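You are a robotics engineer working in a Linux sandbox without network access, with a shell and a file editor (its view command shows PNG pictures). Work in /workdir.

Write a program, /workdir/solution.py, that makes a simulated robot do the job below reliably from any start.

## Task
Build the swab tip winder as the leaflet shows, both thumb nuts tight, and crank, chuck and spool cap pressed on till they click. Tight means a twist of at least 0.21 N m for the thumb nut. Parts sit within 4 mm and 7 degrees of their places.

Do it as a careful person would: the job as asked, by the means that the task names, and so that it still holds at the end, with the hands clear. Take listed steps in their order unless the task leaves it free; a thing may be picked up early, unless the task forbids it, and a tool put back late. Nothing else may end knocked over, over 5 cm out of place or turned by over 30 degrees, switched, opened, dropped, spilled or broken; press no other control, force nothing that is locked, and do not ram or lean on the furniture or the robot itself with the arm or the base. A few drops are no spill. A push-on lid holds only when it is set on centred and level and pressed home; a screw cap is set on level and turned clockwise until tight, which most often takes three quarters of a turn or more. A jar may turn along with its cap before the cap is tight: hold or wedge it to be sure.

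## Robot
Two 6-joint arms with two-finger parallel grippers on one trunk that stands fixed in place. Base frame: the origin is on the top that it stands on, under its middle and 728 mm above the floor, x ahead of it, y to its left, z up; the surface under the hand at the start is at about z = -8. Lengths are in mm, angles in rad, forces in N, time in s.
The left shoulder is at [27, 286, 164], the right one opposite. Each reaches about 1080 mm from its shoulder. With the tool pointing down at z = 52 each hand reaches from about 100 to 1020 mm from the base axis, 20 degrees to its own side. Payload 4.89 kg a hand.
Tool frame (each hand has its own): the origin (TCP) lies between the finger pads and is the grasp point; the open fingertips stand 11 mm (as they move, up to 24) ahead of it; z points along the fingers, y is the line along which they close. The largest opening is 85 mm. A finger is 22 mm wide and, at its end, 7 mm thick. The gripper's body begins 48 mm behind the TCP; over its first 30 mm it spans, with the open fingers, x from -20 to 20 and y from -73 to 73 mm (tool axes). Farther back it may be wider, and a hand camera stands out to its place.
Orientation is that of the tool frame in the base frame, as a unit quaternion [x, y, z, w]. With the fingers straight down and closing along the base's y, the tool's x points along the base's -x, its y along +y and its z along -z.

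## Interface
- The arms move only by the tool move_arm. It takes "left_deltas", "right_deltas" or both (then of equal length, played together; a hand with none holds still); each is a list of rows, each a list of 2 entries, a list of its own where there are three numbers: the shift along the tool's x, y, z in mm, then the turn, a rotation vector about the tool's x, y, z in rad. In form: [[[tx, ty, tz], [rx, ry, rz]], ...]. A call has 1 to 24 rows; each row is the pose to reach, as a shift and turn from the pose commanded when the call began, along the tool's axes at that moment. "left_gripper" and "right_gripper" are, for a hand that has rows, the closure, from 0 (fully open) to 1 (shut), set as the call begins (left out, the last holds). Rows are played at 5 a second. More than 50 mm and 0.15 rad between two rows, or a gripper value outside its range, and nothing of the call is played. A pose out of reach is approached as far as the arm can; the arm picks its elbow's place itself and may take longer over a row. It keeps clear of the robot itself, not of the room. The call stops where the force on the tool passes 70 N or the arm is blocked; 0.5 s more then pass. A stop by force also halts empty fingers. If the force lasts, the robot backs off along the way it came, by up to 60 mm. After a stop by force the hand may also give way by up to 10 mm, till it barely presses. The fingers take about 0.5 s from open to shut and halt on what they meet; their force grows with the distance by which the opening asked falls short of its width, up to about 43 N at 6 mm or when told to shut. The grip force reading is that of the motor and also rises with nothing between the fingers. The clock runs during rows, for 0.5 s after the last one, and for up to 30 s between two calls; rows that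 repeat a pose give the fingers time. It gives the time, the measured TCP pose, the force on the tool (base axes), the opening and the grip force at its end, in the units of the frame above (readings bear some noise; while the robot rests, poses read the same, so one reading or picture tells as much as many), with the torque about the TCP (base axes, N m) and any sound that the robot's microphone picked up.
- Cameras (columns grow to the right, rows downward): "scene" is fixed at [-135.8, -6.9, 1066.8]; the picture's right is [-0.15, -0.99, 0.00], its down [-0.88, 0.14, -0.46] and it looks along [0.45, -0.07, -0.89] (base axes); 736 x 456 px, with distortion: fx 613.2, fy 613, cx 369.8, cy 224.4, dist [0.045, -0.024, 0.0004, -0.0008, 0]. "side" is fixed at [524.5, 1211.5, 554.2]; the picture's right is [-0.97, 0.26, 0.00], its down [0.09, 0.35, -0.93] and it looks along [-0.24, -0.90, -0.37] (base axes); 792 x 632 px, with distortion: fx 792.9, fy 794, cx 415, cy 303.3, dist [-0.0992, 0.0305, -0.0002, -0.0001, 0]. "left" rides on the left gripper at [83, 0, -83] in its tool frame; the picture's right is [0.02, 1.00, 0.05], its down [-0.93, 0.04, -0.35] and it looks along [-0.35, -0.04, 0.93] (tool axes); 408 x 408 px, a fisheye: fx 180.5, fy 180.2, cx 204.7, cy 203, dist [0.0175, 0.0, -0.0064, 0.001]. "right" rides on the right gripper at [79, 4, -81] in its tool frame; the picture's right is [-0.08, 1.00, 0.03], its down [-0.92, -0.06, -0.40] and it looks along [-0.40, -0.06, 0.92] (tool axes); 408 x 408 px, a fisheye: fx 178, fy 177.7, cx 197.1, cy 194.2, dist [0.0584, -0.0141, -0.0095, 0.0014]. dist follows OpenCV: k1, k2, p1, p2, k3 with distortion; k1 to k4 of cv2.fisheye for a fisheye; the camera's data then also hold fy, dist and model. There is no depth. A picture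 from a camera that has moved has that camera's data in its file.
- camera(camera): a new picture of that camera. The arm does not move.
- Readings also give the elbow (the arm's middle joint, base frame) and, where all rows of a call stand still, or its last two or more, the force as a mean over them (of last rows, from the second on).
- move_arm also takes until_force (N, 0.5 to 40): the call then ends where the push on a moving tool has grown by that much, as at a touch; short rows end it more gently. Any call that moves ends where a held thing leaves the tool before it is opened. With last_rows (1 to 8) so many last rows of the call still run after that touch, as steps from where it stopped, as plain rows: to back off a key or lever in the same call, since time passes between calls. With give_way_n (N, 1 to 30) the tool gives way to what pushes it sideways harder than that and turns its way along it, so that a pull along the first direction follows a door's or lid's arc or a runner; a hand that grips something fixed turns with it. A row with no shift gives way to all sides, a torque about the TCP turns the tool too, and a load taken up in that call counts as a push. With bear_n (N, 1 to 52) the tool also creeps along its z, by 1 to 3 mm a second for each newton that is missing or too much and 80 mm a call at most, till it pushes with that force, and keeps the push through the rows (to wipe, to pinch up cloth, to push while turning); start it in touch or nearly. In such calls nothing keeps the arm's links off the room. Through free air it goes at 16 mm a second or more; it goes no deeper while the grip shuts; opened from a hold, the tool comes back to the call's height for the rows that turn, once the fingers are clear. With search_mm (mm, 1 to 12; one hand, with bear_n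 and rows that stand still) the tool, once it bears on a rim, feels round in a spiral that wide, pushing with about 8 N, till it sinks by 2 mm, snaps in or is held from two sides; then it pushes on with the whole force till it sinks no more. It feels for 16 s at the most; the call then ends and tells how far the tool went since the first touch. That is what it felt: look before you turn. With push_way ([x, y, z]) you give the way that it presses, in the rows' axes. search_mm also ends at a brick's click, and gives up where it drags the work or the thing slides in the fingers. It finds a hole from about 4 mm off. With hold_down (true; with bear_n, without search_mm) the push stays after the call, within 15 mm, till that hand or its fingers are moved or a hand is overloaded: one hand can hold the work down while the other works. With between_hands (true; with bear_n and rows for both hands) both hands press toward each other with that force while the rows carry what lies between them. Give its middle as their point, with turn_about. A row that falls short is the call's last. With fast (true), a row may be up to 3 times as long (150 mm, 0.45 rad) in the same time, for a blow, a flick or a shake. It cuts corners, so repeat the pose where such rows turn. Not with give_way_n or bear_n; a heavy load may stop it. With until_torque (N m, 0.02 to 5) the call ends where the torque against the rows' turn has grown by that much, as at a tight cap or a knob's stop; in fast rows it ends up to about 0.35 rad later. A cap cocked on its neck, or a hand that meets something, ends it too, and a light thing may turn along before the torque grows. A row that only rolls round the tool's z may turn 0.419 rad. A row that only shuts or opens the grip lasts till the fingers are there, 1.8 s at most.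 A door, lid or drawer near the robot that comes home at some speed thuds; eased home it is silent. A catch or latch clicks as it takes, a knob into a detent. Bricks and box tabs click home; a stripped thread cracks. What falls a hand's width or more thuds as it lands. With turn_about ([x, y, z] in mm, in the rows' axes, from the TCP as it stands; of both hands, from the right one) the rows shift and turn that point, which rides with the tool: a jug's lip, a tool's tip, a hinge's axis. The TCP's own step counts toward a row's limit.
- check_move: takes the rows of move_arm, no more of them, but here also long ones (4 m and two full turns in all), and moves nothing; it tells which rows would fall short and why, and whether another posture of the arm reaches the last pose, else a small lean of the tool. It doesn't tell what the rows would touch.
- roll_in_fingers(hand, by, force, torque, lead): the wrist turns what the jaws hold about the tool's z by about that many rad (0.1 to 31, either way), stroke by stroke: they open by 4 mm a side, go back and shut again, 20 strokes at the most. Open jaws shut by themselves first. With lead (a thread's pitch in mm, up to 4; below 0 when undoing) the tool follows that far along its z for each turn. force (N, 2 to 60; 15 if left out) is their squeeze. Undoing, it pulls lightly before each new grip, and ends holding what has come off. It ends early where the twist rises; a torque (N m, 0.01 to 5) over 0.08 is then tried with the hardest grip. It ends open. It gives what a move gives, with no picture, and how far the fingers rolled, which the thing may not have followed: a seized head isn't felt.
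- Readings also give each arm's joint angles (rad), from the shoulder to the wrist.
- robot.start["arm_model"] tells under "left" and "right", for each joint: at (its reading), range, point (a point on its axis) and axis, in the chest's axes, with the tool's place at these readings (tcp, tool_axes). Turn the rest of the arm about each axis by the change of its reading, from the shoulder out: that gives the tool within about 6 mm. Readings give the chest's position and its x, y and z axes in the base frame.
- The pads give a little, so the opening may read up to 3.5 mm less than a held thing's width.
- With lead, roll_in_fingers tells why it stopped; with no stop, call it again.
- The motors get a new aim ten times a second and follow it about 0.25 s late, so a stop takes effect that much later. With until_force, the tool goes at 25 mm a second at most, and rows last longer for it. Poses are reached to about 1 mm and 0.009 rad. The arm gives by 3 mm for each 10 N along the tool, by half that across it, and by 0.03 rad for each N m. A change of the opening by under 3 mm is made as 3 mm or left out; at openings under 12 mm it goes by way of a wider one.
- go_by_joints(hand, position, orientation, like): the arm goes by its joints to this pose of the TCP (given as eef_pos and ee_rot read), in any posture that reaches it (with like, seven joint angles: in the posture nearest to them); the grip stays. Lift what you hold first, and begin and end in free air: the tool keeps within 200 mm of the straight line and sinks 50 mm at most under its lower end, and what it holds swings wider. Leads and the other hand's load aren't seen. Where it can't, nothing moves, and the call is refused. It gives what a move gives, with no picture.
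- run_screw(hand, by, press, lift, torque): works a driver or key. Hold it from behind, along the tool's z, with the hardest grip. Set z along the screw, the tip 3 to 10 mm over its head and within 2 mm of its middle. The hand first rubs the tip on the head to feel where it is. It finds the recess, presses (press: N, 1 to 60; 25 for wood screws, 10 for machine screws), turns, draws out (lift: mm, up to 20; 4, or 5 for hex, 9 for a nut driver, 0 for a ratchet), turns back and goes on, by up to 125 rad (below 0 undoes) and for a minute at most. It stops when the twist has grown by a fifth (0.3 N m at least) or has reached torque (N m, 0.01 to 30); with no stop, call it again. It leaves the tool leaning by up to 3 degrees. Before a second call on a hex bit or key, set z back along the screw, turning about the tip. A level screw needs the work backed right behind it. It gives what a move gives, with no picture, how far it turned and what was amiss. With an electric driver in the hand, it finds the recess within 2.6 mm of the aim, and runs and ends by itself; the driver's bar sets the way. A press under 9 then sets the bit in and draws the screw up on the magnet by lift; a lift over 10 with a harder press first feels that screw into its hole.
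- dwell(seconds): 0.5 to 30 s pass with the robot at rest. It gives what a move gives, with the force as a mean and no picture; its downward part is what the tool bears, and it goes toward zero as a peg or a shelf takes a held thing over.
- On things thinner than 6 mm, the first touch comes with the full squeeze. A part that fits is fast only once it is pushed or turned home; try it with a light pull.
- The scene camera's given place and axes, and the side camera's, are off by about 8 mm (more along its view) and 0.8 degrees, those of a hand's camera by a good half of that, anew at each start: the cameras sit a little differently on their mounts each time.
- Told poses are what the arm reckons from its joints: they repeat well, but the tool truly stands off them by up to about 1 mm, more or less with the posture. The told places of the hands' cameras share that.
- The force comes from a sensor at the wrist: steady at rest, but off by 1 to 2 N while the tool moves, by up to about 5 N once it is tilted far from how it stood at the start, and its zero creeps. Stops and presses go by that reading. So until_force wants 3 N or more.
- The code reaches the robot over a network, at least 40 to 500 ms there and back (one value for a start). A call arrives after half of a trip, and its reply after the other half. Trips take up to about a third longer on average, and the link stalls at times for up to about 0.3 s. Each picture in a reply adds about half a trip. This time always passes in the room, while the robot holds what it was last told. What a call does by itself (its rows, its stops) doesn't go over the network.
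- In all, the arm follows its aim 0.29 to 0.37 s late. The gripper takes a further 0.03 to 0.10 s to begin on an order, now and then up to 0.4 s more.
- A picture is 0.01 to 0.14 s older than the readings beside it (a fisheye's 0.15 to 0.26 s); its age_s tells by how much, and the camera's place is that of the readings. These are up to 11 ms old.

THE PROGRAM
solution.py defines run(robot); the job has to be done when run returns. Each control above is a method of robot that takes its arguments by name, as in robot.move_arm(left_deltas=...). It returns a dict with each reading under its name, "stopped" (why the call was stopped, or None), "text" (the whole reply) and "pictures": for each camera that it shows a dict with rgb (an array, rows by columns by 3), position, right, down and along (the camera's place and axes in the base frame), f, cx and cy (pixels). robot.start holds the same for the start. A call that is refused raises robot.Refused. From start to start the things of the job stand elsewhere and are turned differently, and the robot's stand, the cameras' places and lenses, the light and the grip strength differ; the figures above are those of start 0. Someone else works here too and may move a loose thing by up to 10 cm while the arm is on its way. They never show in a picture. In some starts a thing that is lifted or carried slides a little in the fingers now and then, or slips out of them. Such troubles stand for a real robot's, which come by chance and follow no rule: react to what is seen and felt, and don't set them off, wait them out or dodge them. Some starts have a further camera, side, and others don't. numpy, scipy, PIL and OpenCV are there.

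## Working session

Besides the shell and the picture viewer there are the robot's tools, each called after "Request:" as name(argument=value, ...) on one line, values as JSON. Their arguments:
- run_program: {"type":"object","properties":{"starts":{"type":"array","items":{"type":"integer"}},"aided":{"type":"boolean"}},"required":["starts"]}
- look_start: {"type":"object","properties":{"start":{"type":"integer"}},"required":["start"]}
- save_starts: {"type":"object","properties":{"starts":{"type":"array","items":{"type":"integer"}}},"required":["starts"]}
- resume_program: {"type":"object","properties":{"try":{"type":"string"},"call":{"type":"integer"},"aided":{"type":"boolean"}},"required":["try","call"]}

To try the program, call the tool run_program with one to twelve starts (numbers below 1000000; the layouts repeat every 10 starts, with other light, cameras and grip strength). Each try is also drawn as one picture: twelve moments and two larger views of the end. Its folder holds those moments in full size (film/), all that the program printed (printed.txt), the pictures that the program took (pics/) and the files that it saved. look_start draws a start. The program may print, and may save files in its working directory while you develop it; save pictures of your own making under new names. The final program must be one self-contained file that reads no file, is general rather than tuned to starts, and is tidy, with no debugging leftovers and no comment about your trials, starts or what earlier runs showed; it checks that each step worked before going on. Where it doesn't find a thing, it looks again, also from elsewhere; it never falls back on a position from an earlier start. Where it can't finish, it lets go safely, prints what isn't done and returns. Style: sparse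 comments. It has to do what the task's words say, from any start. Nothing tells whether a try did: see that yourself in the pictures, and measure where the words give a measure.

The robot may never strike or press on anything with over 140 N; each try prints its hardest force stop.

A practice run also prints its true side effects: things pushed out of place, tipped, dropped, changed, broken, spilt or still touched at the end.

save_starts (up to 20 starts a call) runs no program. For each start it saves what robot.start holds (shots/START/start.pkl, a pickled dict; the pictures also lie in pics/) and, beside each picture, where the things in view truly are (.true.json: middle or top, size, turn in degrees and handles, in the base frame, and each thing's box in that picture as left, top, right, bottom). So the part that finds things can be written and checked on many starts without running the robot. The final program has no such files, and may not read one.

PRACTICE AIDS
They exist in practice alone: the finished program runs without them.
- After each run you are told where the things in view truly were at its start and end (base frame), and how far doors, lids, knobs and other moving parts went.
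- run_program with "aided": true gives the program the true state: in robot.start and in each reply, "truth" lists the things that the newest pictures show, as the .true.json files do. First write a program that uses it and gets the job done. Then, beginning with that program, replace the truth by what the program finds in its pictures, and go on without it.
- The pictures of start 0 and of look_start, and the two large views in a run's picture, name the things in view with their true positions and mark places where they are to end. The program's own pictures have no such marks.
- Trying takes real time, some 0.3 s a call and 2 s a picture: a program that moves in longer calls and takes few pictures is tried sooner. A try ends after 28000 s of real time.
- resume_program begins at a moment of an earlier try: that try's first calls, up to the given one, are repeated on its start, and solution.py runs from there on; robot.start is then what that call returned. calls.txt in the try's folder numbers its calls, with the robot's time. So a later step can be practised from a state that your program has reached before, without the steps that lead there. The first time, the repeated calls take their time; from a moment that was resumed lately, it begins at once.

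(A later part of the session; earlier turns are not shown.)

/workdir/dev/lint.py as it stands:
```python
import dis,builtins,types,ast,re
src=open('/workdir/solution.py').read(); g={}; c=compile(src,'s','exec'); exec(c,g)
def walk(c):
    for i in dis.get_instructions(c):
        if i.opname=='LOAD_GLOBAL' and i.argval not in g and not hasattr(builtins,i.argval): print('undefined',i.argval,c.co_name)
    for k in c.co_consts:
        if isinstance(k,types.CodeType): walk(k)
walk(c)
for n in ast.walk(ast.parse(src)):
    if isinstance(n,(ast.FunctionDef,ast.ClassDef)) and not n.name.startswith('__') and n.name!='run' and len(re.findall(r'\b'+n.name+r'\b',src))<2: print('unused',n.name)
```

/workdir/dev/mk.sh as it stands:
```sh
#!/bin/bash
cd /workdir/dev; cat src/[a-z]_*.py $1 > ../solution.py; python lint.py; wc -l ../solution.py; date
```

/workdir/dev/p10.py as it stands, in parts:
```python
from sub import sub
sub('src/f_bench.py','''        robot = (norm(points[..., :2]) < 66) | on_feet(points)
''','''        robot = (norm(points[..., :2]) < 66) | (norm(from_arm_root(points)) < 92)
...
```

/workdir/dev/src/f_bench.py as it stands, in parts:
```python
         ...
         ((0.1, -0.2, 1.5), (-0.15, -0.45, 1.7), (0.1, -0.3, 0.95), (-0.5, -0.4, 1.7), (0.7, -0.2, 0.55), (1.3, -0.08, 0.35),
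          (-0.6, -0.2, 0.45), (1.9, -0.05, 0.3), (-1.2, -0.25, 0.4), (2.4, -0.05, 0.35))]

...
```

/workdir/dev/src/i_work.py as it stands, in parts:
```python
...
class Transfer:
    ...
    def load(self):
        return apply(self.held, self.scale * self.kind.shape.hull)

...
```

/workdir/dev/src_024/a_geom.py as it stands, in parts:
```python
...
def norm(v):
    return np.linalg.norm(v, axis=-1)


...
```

```bash
cd /workdir/dev && export OMP_NUM_THREADS=1 OPENBLAS_NUM_THREADS=1 && cp -r src src_029 && python - <<'E'
p='src/f_bench.py'; s=open(p).read()
s=s.replace("(-1.2, -0.25, 0.4), (2.4, -0.05, 0.35))]","(-1.2, -0.25, 0.4), (2.4, -0.05, 0.35), (-0.5, -0.45, 0.6))]")
open(p,'w').write(s)
E
time python k16.py
```

```text
-140,-130 parks [5, 10] round 7 8 seats 0.1 0.1 0.1 1.7 0.7 0.1 0.3 0.2 0.1 0.1 0.1 0.1 0.1 0.2
 -90,-130 parks [5, 8] round 7 7 seats 0.1 0.2 0.4 X 0.7 0.1 0.4 0.1 0.1 0.1 0.1 0.1 0.9 0.3
 -40,-130 parks [7, 8] round 7 7 seats 0.1 1.3 0.5 0.8 0.6 1.4 0.2 0.1 0.1 0.1 0.1 0.1 X 0.2
   0,-130 parks [8, 8] round 7 7 seats 0.4 X 0.3 0.6 0.7 X 0.1 0.1 0.1 0.1 0.1 0.2 0.5 0.2
  40,-130 parks [8, 6] round 7 7 seats 0.5 X 0.1 0.6 0.9 0.5 0.1 0.3 0.1 0.1 0.1 0.3 0.1 0.2
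  90,-130 parks [8, 3] round 7 7 seats 0.3 0.4 0.1 0.7 X 0.1 0.1 0.4 0.1 0.1 0.1 0.2 0.1 0.2
 140,-130 parks [10, 1] round 8 7 seats 0.1 0.1 0.1 0.7 0.9 0.1 0.2 0.3 0.1 0.1 0.1 0.1 0.1 0.2
-140,-150 parks [5, 10] round 8 8 seats 0.1 0.1 0.1 1.0 0.7 0.1 0.2 0.1 0.1 0.1 0.1 0.1 0.1 0.2
 -90,-150 parks [5, 9] round 7 7 seats 0.1 0.1 0.2 X 0.6 0.1 0.2 0.1 0.1 0.1 0.1 0.1 0.4 0.3
 -40,-150 parks [8, 8] round 7 7 seats 0.1 0.7 0.3 0.7 0.6 1.0 0.1 0.1 0.1 0.1 0.1 0.1 0.6 0.2
   0,-150 parks [8, 8] round 7 7 seats 0.2 X 0.2 0.6 0.6 X 0.1 0.1 0.1 0.1 0.1 0.1 0.4 0.2
  40,-150 parks [8, 7] round 7 7 seats 0.3 1.1 0.1 0.6 0.8 0.5 0.1 0.2 0.1 0.1 0.1 0.1 0.1 0.2
  90,-150 parks [9, 3] round 7 7 seats 0.2 0.2 0.1 0.7 0.9 0.1 0.1 0.3 0.1 0.1 0.1 0.1 0.1 0.2
 140,-150 parks [10, 1] round 8 8 seats 0.1 0.1 0.1 0.7 0.8 0.1 0.2 0.1 0.1 0.1 0.1 0.1 0.1 0.2
-140,-170 parks [5, 10] round 8 8 seats 0.1 0.1 0.1 0.8 0.6 0.1 0.1 0.1 0.1 0.1 0.1 0.1 0.1 0.3
 -90,-170 parks [8, 10] round 7 8 seats 0.1 0.1 0.1 1.2 0.6 0.1 0.1 0.1 0.1 0.1 0.1 0.1 0.3 0.3
 -40,-170 parks [8, 8] round 7 7 seats 0.1 0.5 0.1 0.6 0.6 0.4 0.1 0.1 0.1 0.1 0.1 0.1 0.4 0.2
   0,-170 parks [8, 8] round 7 7 seats 0.1 1.6 0.1 0.6 0.6 1.5 0.1 0.1 0.1 0.1 0.1 0.1 0.2 0.2
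  40,-170 parks [8, 7] round 7 7 seats 0.1 0.7 0.1 0.6 0.7 0.3 0.1 0.1 0.1 0.1 0.1 0.1 0.1 0.2
  90,-170 parks [10, 6] round 8 7 seats 0.1 0.1 0.1 0.6 0.7 0.1 0.1 0.1 0.1 0.1 0.1 0.1 0.1 0.2
 140,-170 parks [10, 1] round 8 8 seats 0.1 0.1 0.1 0.6 0.6 0.1 0.1 0.1 0.1 0.1 0.1 0.1 0.1 0.2
-140,-200 parks [8, 11] round 8 8 seats 0.1 0.1 0.1 0.6 0.6 0.1 0.1 0.1 0.1 0.1 0.1 0.1 0.1 0.3
 -90,-200 parks [8, 10] round 8 8 seats 0.1 0.1 0.1 0.7 0.6 0.1 0.1 0.1 0.1 0.1 0.1 0.1 0.1 0.3
 -40,-200 parks [8, 9] round 8 8 seats 0.1 0.1 0.1 0.6 0.6 0.1 0.1 0.1 0.1 0.1 0.1 0.1 0.1 0.3
   0,-200 parks [8, 8] round 8 8 seats 0.1 0.3 0.1 0.6 0.6 0.2 0.1 0.1 0.1 0.1 0.1 0.1 0.1 0.2
  40,-200 parks [9, 7] round 8 8 seats 0.1 0.2 0.1 0.6 0.6 0.1 0.1 0.1 0.1 0.1 0.1 0.1 0.1 0.2
  90,-200 parks [10, 6] round 8 8 seats 0.1 0.1 0.1 0.6 0.6 0.1 0.1 0.1 0.1 0.1 0.1 0.1 0.1 0.2
 140,-200 parks [11, 4] round 8 8 seats 0.1 0.1 0.1 0.6 0.6 0.1 0.1 0.1 0.1 0.1 0.1 0.1 0.1 0.2
-140,-270 parks [8, 11] round 8 8 seats 0.1 0.1 0.1 0.6 0.6 0.1 0.1 0.1 0.1 0.1 0.1 0.1 0.1 0.3
 -90,-270 parks [8, 11] round 8 8 seats 0.1 0.1 0.1 0.6 0.6 0.1 0.1 0.1 0.1 0.1 0.1 0.1 0.1 0.3
 -40,-270 parks [9, 11] round 8 8 seats 0.1 0.1 0.1 0.6 0.6 0.1 0.1 0.1 0.1 0.1 0.1 0.1 0.1 0.3
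   0,-270 parks [10, 10] round 8 8 seats 0.1 0.1 0.1 0.6 0.6 0.1 0.1 0.1 0.1 0.1 0.1 0.1 0.1 0.3
  40,-270 parks [11, 8] round 8 8 seats 0.1 0.1 0.1 0.6 0.6 0.1 0.1 0.1 0.1 0.1 0.1 0.1 0.1 0.3
  90,-270 parks [11, 6] round 8 8 seats 0.1 0.1 0.1 0.6 0.6 0.1 0.1 0.1 0.1 0.1 0.1 0.1 0.1 0.3
 140,-270 parks [11, 4] round 8 8 seats 0.1 0.1 0.1 0.6 0.6 0.1 0.1 0.1 0.1 0.1 0.1 0.1 0.1 0.3
real	1m7.764s
user	1m5.868s
sys	0m0.833s
```

```bash
cd /workdir/dev && ./mk.sh && cp ../solution.py sol_030.py && md5sum ../solution.py
```

```text
1879 ../solution.py
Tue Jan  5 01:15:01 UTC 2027
73cf9da8201d9613ae4dfb78a784eb1f  ../solution.py
```

Request:
run_program(starts=[110,111,112,113,114,115,116,117,118,119])

```text
start 110: the program ran to its end; ended at 1431 s after 673 calls; force stops 0; side effects: none; picture: runs/030_start110/film.png
truly, at the start (base frame, mm): large red wheel middle [342.0, 198.0, 32.0], turned -13.0 degrees; yellow idler wheel middle [349.0, 20.0, 11.0], turned -39.0 degrees; small blue wheel middle [144.0, 310.0, 21.0], turned 9.0 degrees; spacer sleeve middle [424.0, 249.0, 14.0], turned 37.0 degrees; spacer sleeve middle [265.0, 440.0, 2.0], turned -149.0 degrees; bridge bar middle [328.0, 369.0, 17.0], turned 165.0 degrees; cotton spool middle [347.0, -175.0, 23.0], turned -160.0 degrees; guide post middle [255.0, -272.0, 41.0], turned 11.0 degrees; wetting cup middle [147.0, -168.0, 20.0], turned -99.0 degrees; thumb nut middle [216.0, -167.0, 10.0], turned 61.0 degrees; thumb nut middle [390.0, -82.0, 10.0], turned -112.0 degrees; hand crank middle [319.0, -334.0, 9.0], turned -125.0 degrees; brass chuck middle [132.0, -241.0, 12.0], turned -6.0 degrees; orange spool cap middle [140.0, -115.0, 10.0], turned 69.0 degrees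; tip winder leaflet middle [492.0, -374.0, 124.0], turned -96.0 degrees; small orange t-shirt middle [592.0, 37.0, 23.0], its own corners (two of the hem, then the upper outer ends) [[513.0, 39.0, -7.0], [586.0, 41.0, -7.0], [630.0, -67.0, -7.0], [546.0, 118.0, -7.0]], the middle of its top edge [673.0, 4.0, -3.0], 21% lying open
truly, at the end (base frame, mm): large red wheel middle [227.0, 95.0, 43.0], turned -41.0 degrees; yellow idler wheel middle [222.0, 48.0, 32.0], turned 89.0 degrees; small blue wheel middle [218.0, 15.0, 43.0], turned 152.0 degrees; spacer sleeve middle [233.0, 142.0, 35.0], turned -75.0 degrees; spacer sleeve middle [213.0, -28.0, 35.0], turned 100.0 degrees; bridge bar middle [224.0, 58.0, 48.0], turned -97.0 degrees; cotton spool middle [286.0, 94.0, 44.0], turned 72.0 degrees; guide post middle [278.0, 22.0, 48.0], turned -81.0 degrees; wetting cup middle [270.0, -34.0, 30.0], turned 75.0 degrees; thumb nut middle [213.0, -27.0, 57.0], turned 81.0 degrees; thumb nut middle [233.0, 143.0, 57.0], turned 37.0 degrees; hand crank middle [229.0, 110.0, 81.0], turned -97.0 degrees; brass chuck middle [218.0, 15.0, 76.0], turned 143.0 degrees; orange spool cap middle [286.0, 94.0, 73.0], turned -17.0 degrees

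start 111: the program ran to its end; ended at 1827 s after 814 calls; force stops 0; side effects: none; picture: runs/030_start111/film.png
truly, at the start (base frame, mm): large red wheel middle [49.0, 139.0, 11.0], turned 142.0 degrees; yellow idler wheel middle [199.0, 115.0, 12.0], turned -15.0 degrees; small blue wheel middle [133.0, 214.0, 36.0], turned 154.0 degrees; spacer sleeve middle [296.0, 239.0, 15.0], turned 20.0 degrees; spacer sleeve middle [189.0, 353.0, 3.0], turned 36.0 degrees; bridge bar middle [208.0, 295.0, 18.0], turned -172.0 degrees; cotton spool middle [409.0, -332.0, 24.0], turned -137.0 degrees; guide post middle [304.0, -333.0, 41.0], turned -98.0 degrees; wetting cup middle [216.0, -243.0, 21.0], turned -26.0 degrees; thumb nut middle [103.0, -277.0, 0.0], turned -109.0 degrees; thumb nut middle [278.0, -300.0, 11.0], turned -55.0 degrees; hand crank middle [281.0, -210.0, 13.0], turned 82.0 degrees; brass chuck middle [201.0, -301.0, 13.0], turned 139.0 degrees; orange spool cap middle [366.0, -152.0, 11.0], turned 164.0 degrees; small orange t-shirt middle [549.0, 49.0, 25.0], its own corners (two of the hem, then the upper outer ends) [[472.0, 30.0, -5.0], [541.0, 51.0, -6.0], [612.0, -41.0, -6.0], [483.0, 115.0, -6.0]], the middle of its top edge [635.0, 39.0, -2.0], 21% lying open; tip winder leaflet middle [564.0, -319.0, 126.0], turned -79.0 degrees
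truly, at the end (base frame, mm): large red wheel middle [184.0, 9.0, 43.0], turned -94.0 degrees; yellow idler wheel middle [191.0, -38.0, 32.0], turned 144.0 degrees; small blue wheel middle [196.0, -70.0, 43.0], turned 62.0 degrees; spacer sleeve middle [177.0, 56.0, 35.0], turned 112.0 degrees; spacer sleeve middle [203.0, -111.0, 35.0], turned 10.0 degrees; bridge bar middle [190.0, -28.0, 48.0], turned -81.0 degrees; cotton spool middle [240.0, 23.0, 45.0], turned 63.0 degrees; guide post middle [250.0, -47.0, 49.0], turned -164.0 degrees; wetting cup middle [258.0, -103.0, 31.0], turned 87.0 degrees; thumb nut middle [177.0, 55.0, 58.0], turned -169.0 degrees; thumb nut middle [202.0, -111.0, 58.0], turned 162.0 degrees; hand crank middle [182.0, 23.0, 81.0], turned -82.0 degrees; brass chuck middle [196.0, -70.0, 76.0], turned 40.0 degrees; orange spool cap middle [240.0, 22.0, 73.0], turned 97.0 degrees; tip winder leaflet middle [564.0, -319.0, 126.0], turned -79.0 degrees; shelf tray leaflet middle [536.0, 103.0, 966.0], turned -81.0 degrees

start 112: the program ran to its end; ended at 1416 s after 682 calls; force stops 0; side effects: none; picture: runs/030_start112/film.png
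truly, at the start (base frame, mm): large red wheel middle [113.0, 85.0, 19.0], turned 133.0 degrees; yellow idler wheel middle [299.0, 145.0, 9.0], turned -27.0 degrees; small blue wheel middle [188.0, 205.0, 30.0], turned 20.0 degrees; spacer sleeve middle [212.0, 331.0, 1.0], turned 170.0 degrees; spacer sleeve middle [101.0, 227.0, 12.0], turned 19.0 degrees; bridge bar middle [226.0, 269.0, 16.0], turned -165.0 degrees; cotton spool middle [445.0, -192.0, 21.0], turned 99.0 degrees; guide post middle [377.0, -342.0, 38.0], turned -76.0 degrees; wetting cup middle [229.0, -240.0, 18.0], turned -108.0 degrees; thumb nut middle [313.0, -310.0, 8.0], turned 125.0 degrees; thumb nut middle [456.0, -293.0, 8.0], turned 170.0 degrees; hand crank middle [293.0, -200.0, 10.0], turned 25.0 degrees; brass chuck middle [209.0, -339.0, -1.0], turned -47.0 degrees; orange spool cap middle [273.0, -399.0, 9.0], turned 75.0 degrees; tip winder leaflet middle [657.0, -333.0, 123.0], turned -74.0 degrees; small orange t-shirt middle [586.0, 59.0, 22.0], its own corners (two of the hem, then the upper outer ends) [[511.0, 33.0, -8.0], [579.0, 60.0, -8.0], [658.0, -25.0, -9.0], [515.0, 119.0, -9.0]], the middle of its top edge [674.0, 56.0, -5.0], 21% lying open
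truly, at the end (base frame, mm): large red wheel middle [227.0, -14.0, 40.0], turned 10.0 degrees; yellow idler wheel middle [237.0, -60.0, 29.0], turned -130.0 degrees; small blue wheel middle [245.0, -91.0, 40.0], turned -73.0 degrees; spacer sleeve middle [254.0, -132.0, 32.0], turned 93.0 degrees; spacer sleeve middle [216.0, 31.0, 32.0], turned -88.0 degrees; bridge bar middle [236.0, -51.0, 45.0], turned -77.0 degrees; cotton spool middle [281.0, 4.0, 42.0], turned -50.0 degrees; guide post middle [297.0, -64.0, 46.0], turned 88.0 degrees; wetting cup middle [307.0, -120.0, 28.0], turned 101.0 degrees; thumb nut middle [216.0, 31.0, 55.0], turned 139.0 degrees; thumb nut middle [254.0, -132.0, 55.0], turned -41.0 degrees; hand crank middle [224.0, 0.0, 77.0], turned -77.0 degrees; brass chuck middle [245.0, -91.0, 72.0], turned 43.0 degrees; orange spool cap middle [281.0, 3.0, 70.0], turned 115.0 degrees; tip winder leaflet middle [657.0, -333.0, 123.0], turned -74.0 degrees

start 113: the program ran to its end; ended at 2212 s after 1134 calls; force stops 0; side effects: none; picture: runs/030_start113/film.png
truly, at the start (base frame, mm): large red wheel middle [226.0, 159.0, 33.0], turned -35.0 degrees; yellow idler wheel middle [278.0, 18.0, 11.0], turned -179.0 degrees; small blue wheel middle [1.0, 127.0, 22.0], turned 14.0 degrees; spacer sleeve middle [124.0, 297.0, 3.0], turned 126.0 degrees; spacer sleeve middle [167.0, 307.0, 3.0], turned -127.0 degrees; bridge bar middle [149.0, 245.0, 18.0], turned -164.0 degrees; cotton spool middle [397.0, -228.0, 24.0], turned 165.0 degrees; guide post middle [308.0, -383.0, 42.0], turned -87.0 degrees; wetting cup middle [116.0, -302.0, 10.0], turned 53.0 degrees; thumb nut middle [196.0, -277.0,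 11.0], turned -86.0 degrees; thumb nut middle [364.0, -369.0, 11.0], turned 61.0 degrees; hand crank middle [253.0, -297.0, 13.0], turned 110.0 degrees; brass chuck middle [176.0, -372.0, 12.0], turned -163.0 degrees; orange spool cap middle [184.0, -434.0, 11.0], turned -31.0 degrees; small orange t-shirt middle [513.0, 28.0, 24.0], its own corners (two of the hem, then the upper outer ends) [[438.0, 2.0, -6.0], [505.0, 29.0, -6.0], [585.0, -56.0, -7.0], [441.0, 87.0, -7.0]], the middle of its top edge [600.0, 26.0, -3.0], 21% lying open; cream assembly board middle [229.0, -77.0, 5.0], turned -75.0 degrees
truly, at the end (base frame, mm): large red wheel middle [151.0, -47.0, 44.0], turned 129.0 degrees; yellow idler wheel middle [163.0, -93.0, 33.0], turned 166.0 degrees; small blue wheel middle [170.0, -126.0, 44.0], turned 37.0 degrees; spacer sleeve middle [140.0, 0.0, 35.0], turned 179.0 degrees; bridge bar middle [160.0, -83.0, 49.0], turned -76.0 degrees; cotton spool middle [207.0, -28.0, 45.0], turned -140.0 degrees; guide post middle [224.0, -98.0, 49.0], turned 168.0 degrees; wetting cup middle [235.0, -153.0, 31.0], turned -52.0 degrees; thumb nut middle [139.0, 0.0, 58.0], turned 169.0 degrees; thumb nut middle [181.0, -168.0, 58.0], turned -16.0 degrees; hand crank middle [148.0, -32.0, 82.0], turned -77.0 degrees; brass chuck middle [170.0, -126.0, 76.0], turned 154.0 degrees; orange spool cap middle [206.0, -28.0, 74.0], turned 39.0 degrees; tip winder leaflet middle [589.0, -353.0, 125.0], turned -73.0 degrees

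start 114: the program ran to its end; ended at 1697 s after 759 calls; force stops 0; side effects: none; picture: runs/030_start114/film.png
truly, at the start (base frame, mm): large red wheel middle [259.0, 233.0, 36.0], turned -167.0 degrees; yellow idler wheel middle [404.0, 225.0, 11.0], turned 64.0 degrees; small blue wheel middle [174.0, 245.0, 21.0], turned -118.0 degrees; spacer sleeve middle [366.0, 422.0, 3.0], turned -160.0 degrees; spacer sleeve middle [329.0, 447.0, 3.0], turned 17.0 degrees; bridge bar middle [366.0, 360.0, 18.0], turned -7.0 degrees; cotton spool middle [307.0, -374.0, 12.0], turned -9.0 degrees; guide post middle [237.0, -274.0, 41.0], turned 14.0 degrees; wetting cup middle [193.0, -112.0, 21.0], turned 27.0 degrees; thumb nut middle [91.0, -171.0, -1.0], turned -104.0 degrees; thumb nut middle [330.0, -306.0, 10.0], turned 173.0 degrees; hand crank middle [241.0, -210.0, 14.0], turned -136.0 degrees; brass chuck middle [101.0, -100.0, 1.0], turned -45.0 degrees; orange spool cap middle [366.0, -177.0, 11.0], turned 76.0 degrees; tip winder leaflet middle [487.0, -380.0, 125.0], turned -100.0 degrees; small orange t-shirt middle [602.0, 3.0, 24.0], its own corners (two of the hem, then the upper outer ends) [[523.0, 13.0, -6.0], [596.0, 7.0, -6.0], [630.0, -104.0, -7.0], [564.0, 88.0, -7.0]], the middle of its top edge [679.0, -37.0, -3.0], 21% lying open
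truly, at the end (base frame, mm): large red wheel middle [242.0, 95.0, 43.0], turned -160.0 degrees; yellow idler wheel middle [233.0, 48.0, 32.0], turned -126.0 degrees; small blue wheel middle [227.0, 15.0, 43.0], turned -54.0 degrees; spacer sleeve middle [251.0, 142.0, 35.0], turned 9.0 degrees; spacer sleeve middle [219.0, -27.0, 35.0], turned 123.0 degrees; bridge bar middle [235.0, 58.0, 48.0], turned -101.0 degrees; cotton spool middle [299.0, 89.0, 45.0], turned 160.0 degrees; guide post middle [286.0, 19.0, 49.0], turned 46.0 degrees; wetting cup middle [274.0, -37.0, 30.0], turned 167.0 degrees; thumb nut middle [251.0, 142.0, 58.0], turned -21.0 degrees; thumb nut middle [218.0, -27.0, 58.0], turned 133.0 degrees; hand crank middle [245.0, 109.0, 81.0], turned -101.0 degrees; brass chuck middle [227.0, 15.0, 76.0], turned 131.0 degrees; orange spool cap middle [300.0, 89.0, 74.0], turned -146.0 degrees

start 115: the program ran to its end; ended at 1558 s after 776 calls; force stops 0; side effects: none; picture: runs/030_start115/film.png
truly, at the start (base frame, mm): large red wheel middle [175.0, 103.0, 32.0], turned 156.0 degrees; yellow idler wheel middle [350.0, -41.0, 9.0], turned 74.0 degrees; small blue wheel middle [75.0, 60.0, 19.0], turned 92.0 degrees; spacer sleeve middle [242.0, 344.0, 0.0], turned -16.0 degrees; spacer sleeve middle [78.0, 212.0, 0.0], turned -39.0 degrees; bridge bar middle [225.0, 259.0, 15.0], turned -166.0 degrees; cotton spool middle [427.0, -232.0, 21.0], turned 170.0 degrees; guide post middle [347.0, -360.0, 38.0], turned -79.0 degrees; wetting cup middle [184.0, -335.0, 7.0], turned -24.0 degrees; thumb nut middle [284.0, -330.0, 8.0], turned 105.0 degrees; thumb nut middle [136.0, -232.0, -3.0], turned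 163.0 degrees; hand crank middle [197.0, -434.0, -1.0], turned -34.0 degrees; brass chuck middle [272.0, -282.0, 10.0], turned -167.0 degrees; orange spool cap middle [414.0, -141.0, 8.0], turned 45.0 degrees; tip winder leaflet middle [631.0, -397.0, 123.0], turned -80.0 degrees; small orange t-shirt middle [577.0, 29.0, 22.0], its own corners (two of the hem, then the upper outer ends) [[500.0, 7.0, -8.0], [569.0, 31.0, -8.0], [644.0, -59.0, -9.0], [508.0, 93.0, -9.0]], the middle of its top edge [664.0, 22.0, -5.0], 21% lying open
truly, at the end (base frame, mm): large red wheel middle [214.0, -25.0, 40.0], turned 51.0 degrees; yellow idler wheel middle [223.0, -71.0, 29.0], turned 171.0 degrees; small blue wheel middle [229.0, -103.0, 40.0], turned -69.0 degrees; spacer sleeve middle [237.0, -144.0, 32.0], turned 44.0 degrees; spacer sleeve middle [205.0, 21.0, 32.0], turned 32.0 degrees; bridge bar middle [221.0, -61.0, 45.0], turned -79.0 degrees; cotton spool middle [268.0, -9.0, 41.0], turned -45.0 degrees; guide post middle [282.0, -78.0, 45.0], turned -127.0 degrees; wetting cup middle [290.0, -133.0, 27.0], turned 77.0 degrees; thumb nut middle [237.0, -144.0, 54.0], turned -83.0 degrees; thumb nut middle [205.0, 20.0, 54.0], turned -57.0 degrees; hand crank middle [211.0, -11.0, 77.0], turned -75.0 degrees; brass chuck middle [229.0, -103.0, 72.0], turned -93.0 degrees; orange spool cap middle [269.0, -10.0, 70.0], turned 176.0 degrees; tip winder leaflet middle [631.0, -397.0, 123.0], turned -80.0 degrees

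start 116: the program ran to its end; ended at 1996 s after 935 calls; force stops 0; side effects: none; picture: runs/030_start116/film.png
truly, at the start (base frame, mm): large red wheel middle [57.0, 52.0, 11.0], turned -156.0 degrees; yellow idler wheel middle [254.0, 138.0, 11.0], turned 3.0 degrees; small blue wheel middle [118.0, 163.0, 34.0], turned -31.0 degrees; spacer sleeve middle [209.0, 194.0, 14.0], turned 34.0 degrees; spacer sleeve middle [232.0, 338.0, 2.0], turned -45.0 degrees; bridge bar middle [231.0, 283.0, 18.0], turned -171.0 degrees; cotton spool middle [382.0, -171.0, 24.0], turned 171.0 degrees; guide post middle [336.0, -385.0, 43.0], turned -81.0 degrees; wetting cup middle [190.0, -318.0, 21.0], turned -148.0 degrees; thumb nut middle [269.0, -267.0, 10.0], turned 67.0 degrees; thumb nut middle [262.0, -204.0, 10.0], turned -26.0 degrees; hand crank middle [260.0, -435.0, 13.0], turned -85.0 degrees; brass chuck middle [146.0, -247.0, 0.0], turned 160.0 degrees; orange spool cap middle [218.0, -464.0, 11.0], turned -150.0 degrees; tip winder leaflet middle [607.0, -347.0, 124.0], turned -86.0 degrees; small orange t-shirt middle [578.0, 17.0, 23.0], its own corners (two of the hem, then the upper outer ends) [[501.0, -1.0, -7.0], [570.0, 19.0, -7.0], [641.0, -73.0, -8.0], [512.0, 83.0, -8.0]], the middle of its top edge [664.0, 7.0, -4.0], 21% lying open
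truly, at the end (base frame, mm): large red wheel middle [207.0, -20.0, 45.0], turned -42.0 degrees; yellow idler wheel middle [215.0, -70.0, 33.0], turned 87.0 degrees; small blue wheel middle [221.0, -104.0, 45.0], turned -154.0 degrees; spacer sleeve middle [199.0, 29.0, 36.0], turned -92.0 degrees; bridge bar middle [213.0, -60.0, 50.0], turned -81.0 degrees; cotton spool middle [267.0, -5.0, 46.0], turned -28.0 degrees; guide post middle [279.0, -80.0, 51.0], turned 94.0 degrees; wetting cup middle [285.0, -139.0, 31.0], turned 18.0 degrees; thumb nut middle [227.0, -149.0, 60.0], turned -168.0 degrees; thumb nut middle [199.0, 29.0, 60.0], turned 177.0 degrees; hand crank middle [205.0, -5.0, 85.0], turned -82.0 degrees; brass chuck middle [221.0, -104.0, 79.0], turned -12.0 degrees; orange spool cap middle [267.0, -6.0, 77.0], turned 94.0 degrees; tip winder leaflet middle [607.0, -347.0, 124.0], turned -86.0 degrees

start 117: the program ran to its end; ended at 1936 s after 841 calls; force stops 0; side effects: none; picture: runs/030_start117/film.png
truly, at the start (base frame, mm): large red wheel middle [130.0, 141.0, 35.0], turned 102.0 degrees; yellow idler wheel middle [264.0, 160.0, 10.0], turned 11.0 degrees; small blue wheel middle [110.0, 216.0, 35.0], turned 47.0 degrees; spacer sleeve middle [272.0, 223.0, 13.0], turned 4.0 degrees; spacer sleeve middle [155.0, 220.0, 13.0], turned -66.0 degrees; bridge bar middle [183.0, 307.0, 17.0], turned -162.0 degrees; cotton spool middle [252.0, -428.0, 19.0], turned -162.0 degrees; guide post middle [323.0, -314.0, 38.0], turned -117.0 degrees; wetting cup middle [125.0, -276.0, 8.0], turned -113.0 degrees; thumb nut middle [221.0, -355.0, 9.0], turned 163.0 degrees; thumb nut middle [426.0, -248.0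, 9.0], turned -137.0 degrees; hand crank middle [387.0, -315.0, 12.0], turned 148.0 degrees; brass chuck middle [247.0, -247.0, 11.0], turned -170.0 degrees; orange spool cap middle [97.0, -188.0, -2.0], turned 153.0 degrees; tip winder leaflet middle [599.0, -334.0, 124.0], turned -75.0 degrees; small orange t-shirt middle [538.0, 63.0, 23.0], its own corners (two of the hem, then the upper outer ends) [[462.0, 41.0, -8.0], [530.0, 65.0, -8.0], [605.0, -24.0, -8.0], [469.0, 126.0, -8.0]], the middle of its top edge [625.0, 57.0, -4.0], 21% lying open
truly, at the end (base frame, mm): large red wheel middle [172.0, 8.0, 43.0], turned 83.0 degrees; yellow idler wheel middle [182.0, -40.0, 32.0], turned -61.0 degrees; small blue wheel middle [189.0, -73.0, 43.0], turned -77.0 degrees; spacer sleeve middle [198.0, -116.0, 35.0], turned -82.0 degrees; spacer sleeve middle [163.0, 56.0, 35.0], turned -14.0 degrees; bridge bar middle [179.0, -31.0, 48.0], turned -78.0 degrees; cotton spool middle [230.0, 24.0, 44.0], turned -44.0 degrees; guide post middle [244.0, -48.0, 49.0], turned 150.0 degrees; wetting cup middle [253.0, -105.0, 30.0], turned -11.0 degrees; thumb nut middle [197.0, -116.0, 58.0], turned -156.0 degrees; thumb nut middle [163.0, 55.0, 58.0], turned 83.0 degrees; hand crank middle [170.0, 22.0, 82.0], turned -82.0 degrees; brass chuck middle [189.0, -73.0, 76.0], turned -12.0 degrees; orange spool cap middle [229.0, 24.0, 74.0], turned 150.0 degrees; shelf tray leaflet middle [522.0, 116.0, 964.0], turned -78.0 degrees; tip winder leaflet middle [599.0, -334.0, 124.0], turned -75.0 degrees

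start 118: the program ran to its end; ended at 1615 s after 810 calls; force stops 0; side effects: none; picture: runs/030_start118/film.png
truly, at the start (base frame, mm): large red wheel middle [94.0, 125.0, 27.0], turned -76.0 degrees; yellow idler wheel middle [238.0, 140.0, 16.0], turned -139.0 degrees; small blue wheel middle [104.0, 198.0, 38.0], turned 104.0 degrees; spacer sleeve middle [174.0, 336.0, 7.0], turned -162.0 degrees; spacer sleeve middle [104.0, 298.0, 19.0], turned -9.0 degrees; bridge bar middle [221.0, 282.0, 23.0], turned -160.0 degrees; cotton spool middle [396.0, -191.0, 28.0], turned 111.0 degrees; guide post middle [312.0, -374.0, 47.0], turned 8.0 degrees; wetting cup middle [135.0, -271.0, 14.0], turned 158.0 degrees; thumb nut middle [154.0, -332.0, 5.0], turned -104.0 degrees; thumb nut middle [452.0, -398.0, 15.0], turned -18.0 degrees; hand crank middle [365.0, -473.0, 5.0], turned -130.0 degrees; brass chuck middle [262.0, -377.0, 17.0], turned 176.0 degrees; orange spool cap middle [314.0, -317.0, 15.0], turned 25.0 degrees; tip winder leaflet middle [600.0, -385.0, 129.0], turned -83.0 degrees; small orange t-shirt middle [560.0, 19.0, 28.0], its own corners (two of the hem, then the upper outer ends) [[482.0, 2.0, -2.0], [553.0, 21.0, -3.0], [622.0, -72.0, -3.0], [495.0, 86.0, -3.0]], the middle of its top edge [646.0, 7.0, 1.0], 21% lying open
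truly, at the end (base frame, mm): large red wheel middle [190.0, -15.0, 49.0], turned 39.0 degrees; yellow idler wheel middle [196.0, -63.0, 37.0], turned -101.0 degrees; small blue wheel middle [201.0, -97.0, 49.0], turned 171.0 degrees; spacer sleeve middle [208.0, -141.0, 40.0], turned -159.0 degrees; spacer sleeve middle [183.0, 33.0, 40.0], turned 0.0 degrees; bridge bar middle [195.0, -53.0, 54.0], turned -82.0 degrees; cotton spool middle [249.0, -2.0, 50.0], turned 20.0 degrees; guide post middle [258.0, -74.0, 54.0], turned -100.0 degrees; wetting cup middle [265.0, -133.0, 35.0], turned 55.0 degrees; thumb nut middle [183.0, 33.0, 64.0], turned 175.0 degrees; thumb nut middle [207.0, -141.0, 64.0], turned 45.0 degrees; hand crank middle [188.0, 0.0, 88.0], turned -83.0 degrees; brass chuck middle [201.0, -97.0, 82.0], turned 160.0 degrees; orange spool cap middle [248.0, -2.0, 80.0], turned -146.0 degrees; tip winder leaflet middle [600.0, -385.0, 129.0], turned -83.0 degrees

start 119: the program ran to its end; ended at 1624 s after 782 calls; force stops 0; side effects: none; picture: runs/030_start119/film.png
truly, at the start (base frame, mm): large red wheel middle [161.0, 121.0, 37.0], turned 82.0 degrees; yellow idler wheel middle [124.0, 26.0, 10.0], turned 15.0 degrees; small blue wheel middle [138.0, 196.0, 37.0], turned -176.0 degrees; spacer sleeve middle [166.0, 345.0, 1.0], turned 6.0 degrees; spacer sleeve middle [249.0, 336.0, 15.0], turned 146.0 degrees; bridge bar middle [205.0, 282.0, 19.0], turned -161.0 degrees; cotton spool middle [459.0, -207.0, 25.0], turned -68.0 degrees; guide post middle [365.0, -354.0, 43.0], turned -76.0 degrees; wetting cup middle [281.0, -352.0, 22.0], turned -84.0 degrees; thumb nut middle [164.0, -312.0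, 0.0], turned -47.0 degrees; thumb nut middle [427.0, -384.0, 12.0], turned -135.0 degrees; hand crank middle [478.0, -346.0, 14.0], turned -109.0 degrees; brass chuck middle [229.0, -357.0, 13.0], turned -175.0 degrees; orange spool cap middle [226.0, -424.0, 0.0], turned -17.0 degrees; tip winder leaflet middle [649.0, -358.0, 126.0], turned -74.0 degrees; small orange t-shirt middle [572.0, 60.0, 25.0], its own corners (two of the hem, then the upper outer ends) [[497.0, 34.0, -5.0], [565.0, 61.0, -6.0], [644.0, -24.0, -6.0], [501.0, 120.0, -6.0]], the middle of its top edge [660.0, 57.0, -2.0], 21% lying open
truly, at the end (base frame, mm): large red wheel middle [208.0, -11.0, 45.0], turned 6.0 degrees; yellow idler wheel middle [220.0, -59.0, 34.0], turned 121.0 degrees; small blue wheel middle [228.0, -91.0, 45.0], turned -110.0 degrees; spacer sleeve middle [238.0, -134.0, 37.0], turned 153.0 degrees; spacer sleeve middle [198.0, 36.0, 37.0], turned -21.0 degrees; bridge bar middle [218.0, -49.0, 50.0], turned -76.0 degrees; cotton spool middle [265.0, 7.0, 47.0], turned 171.0 degrees; guide post middle [282.0, -63.0, 51.0], turned -11.0 degrees; wetting cup middle [295.0, -121.0, 32.0], turned -160.0 degrees; thumb nut middle [197.0, 36.0, 60.0], turned -77.0 degrees; thumb nut middle [238.0, -134.0, 60.0], turned 19.0 degrees; hand crank middle [205.0, 3.0, 84.0], turned -77.0 degrees; brass chuck middle [228.0, -91.0, 79.0], turned 4.0 degrees; orange spool cap middle [265.0, 7.0, 76.0], turned 42.0 degrees; tip winder leaflet middle [649.0, -358.0, 126.0], turned -74.0 degrees
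```

```bash
cd /workdir/runs; ls 030_start110 | head; for s in 110 111 112 113 114 115 116 117 118 119; do d=030_start$s; echo "$s printed: $(wc -c < $d/printed.txt) bytes; tight: $(grep -c 'torque asked' $d/calls.txt); clicks: $(grep -ciE 'heard.*(snap|click)' $d/calls.txt); thuds: $(grep -ci 'thud' $d/calls.txt); left: $(grep -ciE 'left the (tool|hand|fingers)|slid' $d/calls.txt)"; done; head -c 1500 030_start110/calls.txt; cat ../dev/w.sh
```

```text
calls.txt
film
film.png
pics
printed.txt
solution.py
110 printed: 0 bytes; tight: 0; clicks: 0; thuds: 0; left: 0
111 printed: 0 bytes; tight: 0; clicks: 0; thuds: 0; left: 0
112 printed: 0 bytes; tight: 0; clicks: 0; thuds: 0; left: 0
113 printed: 0 bytes; tight: 0; clicks: 0; thuds: 0; left: 0
114 printed: 0 bytes; tight: 0; clicks: 0; thuds: 0; left: 0
115 printed: 0 bytes; tight: 0; clicks: 0; thuds: 0; left: 0
116 printed: 0 bytes; tight: 0; clicks: 0; thuds: 0; left: 0
117 printed: 0 bytes; tight: 0; clicks: 0; thuds: 0; left: 0
118 printed: 0 bytes; tight: 0; clicks: 0; thuds: 0; left: 0
119 printed: 0 bytes; tight: 0; clicks: 0; thuds: 0; left: 0
1 0.2 s camera
2 0.5 s camera
3 1.8 s move_arm
4 4.2 s move_arm
5 5.3 s move_arm
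6 7.5 s move_arm
7 9.9 s move_arm
8 10.1 s camera
9 10.7 s check_move
10 13.3 s move_arm
11 13.5 s check_move
12 18.7 s move_arm
13 18.9 s check_move
14 21.0 s move_arm
15 21.2 s camera
16 21.5 s check_move
17 23.9 s move_arm
18 24.2 s camera
19 24.5 s check_move
20 27.3 s move_arm
21 27.5 s camera
22 27.9 s check_move
23 30.3 s move_arm
24 30.5 s camera
25 30.8 s check_move
26 32.8 s move_arm
27 33.1 s camera
28 33.4 s check_move
29 36.2 s move_arm
30 36.4 s camera
31 36.8 s check_move
32 39.1 s move_arm
33 39.4 s camera
34 39.7 s check_move
35 42.1 s move_arm
36 42.3 s camera
37 42.7 s check_move
38 45.7 s move_arm
39 45.9 s check_move
40 51.1 s move_arm
41 51.3 s check_move
42 53.5 s move_arm
43 53.8 s camera
44 54.1 s check_move
45 56.5 s move_arm
46 56.7 s camera
47 57.1 s check_move
48 59.7 s move_arm
49 59.9 s camera
50 60.2 s check_move
51 62.6 s move_arm
52 62.9 s camera
53 63.2 s check_move
54 65.2 s move_arm
55 65.4 s camera
56 65.8 s check_move
57 68.6 s move_arm
58 68.8 s camera
59 69.1 s check_move
60 71.5 s move_arm
61 71.7 s camera
62 72.1 s check_move
63 74.5 s move_arm
64 74.7 s camera
65 76.0 s check_move
66 81.2 s move_arm
67 81.5 s check_move
68 86.5 s move_arm
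69 86.7 s camera
70 87.1 s check_move
71 90.0 s move_arm
72 90.3 s check_move
73 93.2 s move_arm
74 93.4 s camera
75 93.8 s check_move
76 96.3 s move_arm
77 96.6 s camera
78 96.9 s check_move
79 100.1 s move_arm
80 100#!/bin/bash
awk -v a=$2 -v b=$3 '{n=substr($1,2)+0} n>=a&&n<=b' /workdir/runs/$(printf %03d ${1%_*})_start${1#*_}/log.txt | uniq | sed 's/the \(left\|right\) tool went since the first touch/went/; s/stopped in row/row/; s/ hand)/)/; s/  */ /g; s/it sank and bears again, or is held from two sides/sank/; s/move_arm //; s/the arm would meet/meet/' | cut -c1-${4:-170}; echo
```

View /workdir/runs/030_start113/film.png

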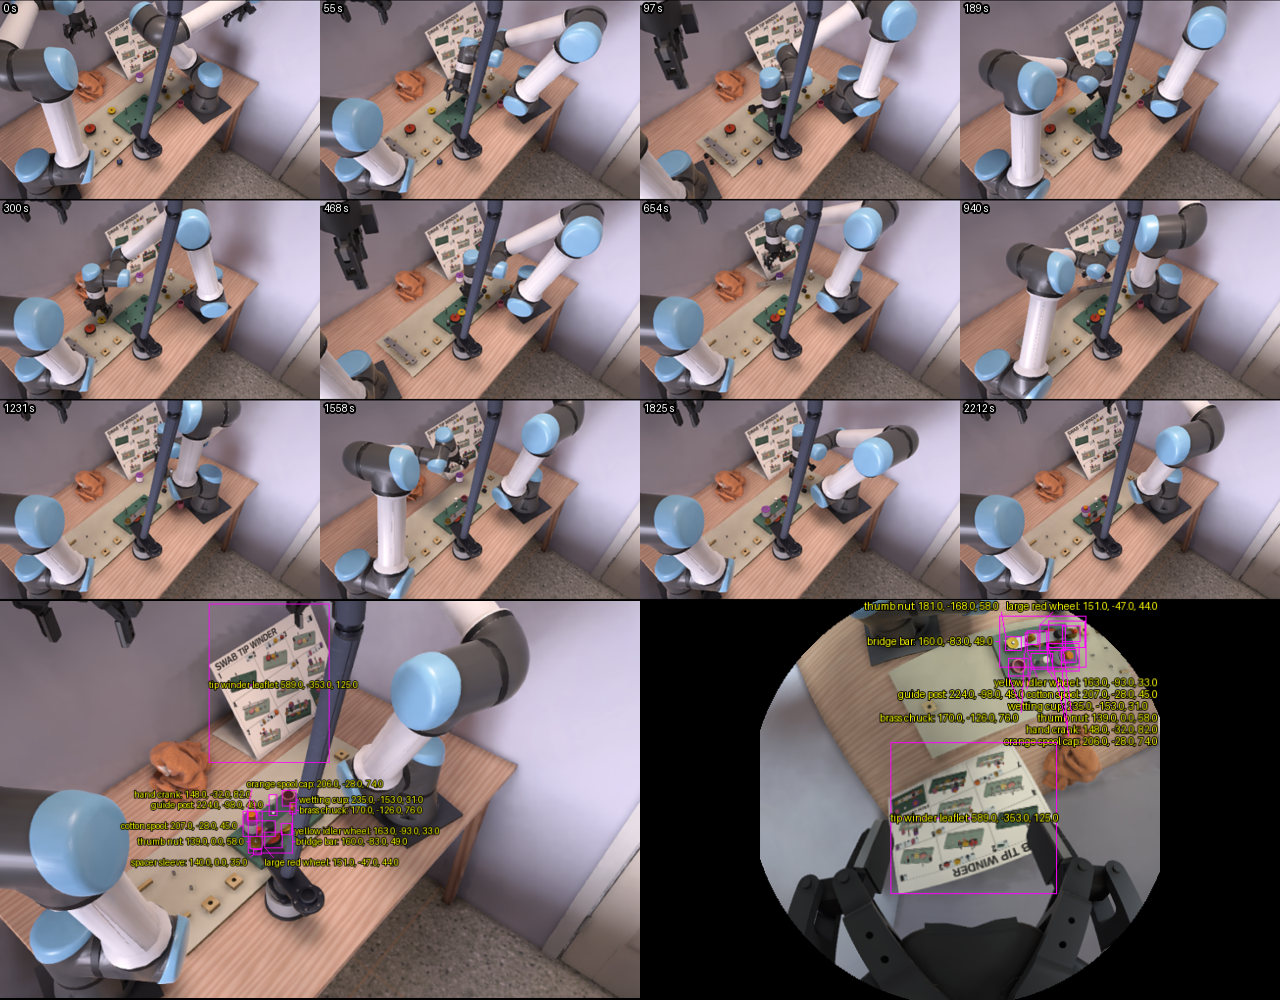

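```bash
cd /workdir/dev && export OMP_NUM_THREADS=1 OPENBLAS_NUM_THREADS=1 && ls ../runs/030_start113/pics | tail -4; ls ../runs/030_start113/pics | wc -l; cat $(ls ../runs/030_start113/pics/*.json | tail -1) | head -c 700; cat > k19.py <<'E'
import glob,json,numpy as np,cv2
rows=[]
for st,P in ((113,(181,-168,35)),(116,(227,-149,36))):
    P=np.array(P,float); c=[]
    fs=sorted(glob.glob(f'/workdir/runs/030_start{st}/pics/*.json'),key=lambda f:int(f.split('/')[-1].split('_')[0]))
    fs=[f for f in fs if 'true' not in f]
    for i,f in enumerate(fs):
        j=json.load(open(f))
        if i<len(fs)*.7 or len(j['dist'])!=4: continue
        d=P-j['position']; el=-d[2]/np.linalg.norm(d)
        R=np.array([j['right'],j['down'],j['along']]); q=R@d
        if q[2]/np.linalg.norm(q)>.75 and q[1]/q[2]<.2: c.append((el+np.linalg.norm(d)/1000,f,j,R))
    c.sort(key=lambda t:t[0]); row=[]
    for _,f,j,R in c[:5]:
        im=cv2.imread(f.replace('.json','.png'))
        a=P-j['position']; a/=np.linalg.norm(a); r=np.cross(a,(0,0,1)); r/=np.linalg.norm(r); dn=np.cross(a,r)
        u,w=np.meshgrid(np.linspace(-55,55,260),np.linspace(-65,45,260))
        pts=(P+u[...,None]*r+w[...,None]*dn-j['position'])@R.T
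        K=np.array([[j['f'],0,j['cx']],[0,j['fy'],j['cy']],[0,0,1.]])
        px=cv2.fisheye.projectPoints(pts.reshape(-1,1,3),np.zeros(3),np.zeros(3),K,np.array(j['dist']))[0].reshape(260,260,2).astype(np.float32)
        o=cv2.remap(im,px[...,0],px[...,1],cv2.INTER_CUBIC); o=(255*(o/255)**.7).astype(np.uint8)
        cv2.putText(o,f'{st} '+f.split('/')[-1][:-5],(2,12),0,.45,(0,255,255)); row.append(o)
    while len(row)<5: row.append(np.zeros((260,260,3),np.uint8))
    rows.append(np.hstack(row))
cv2.imwrite('/tmp/sleeves_030.png',np.vstack(rows))
E
python k19.py
```

```text
984_left.json
984_left.png
987_left.json
987_left.png
474
{"position": [331.4, -253.0, 88.9], "right": [0.285, -0.956, 0.07], "down": [-0.7679, -0.184, 0.6136], "along": [-0.5736, -0.2286, -0.7866], "f": 168.4, "cx": 207.3, "cy": 199.7, "fy": 168.2, "dist": [0.0609, 0.0118, -0.0075, 0.0005], "model": "fisheye", "age_s": 0.239}
```

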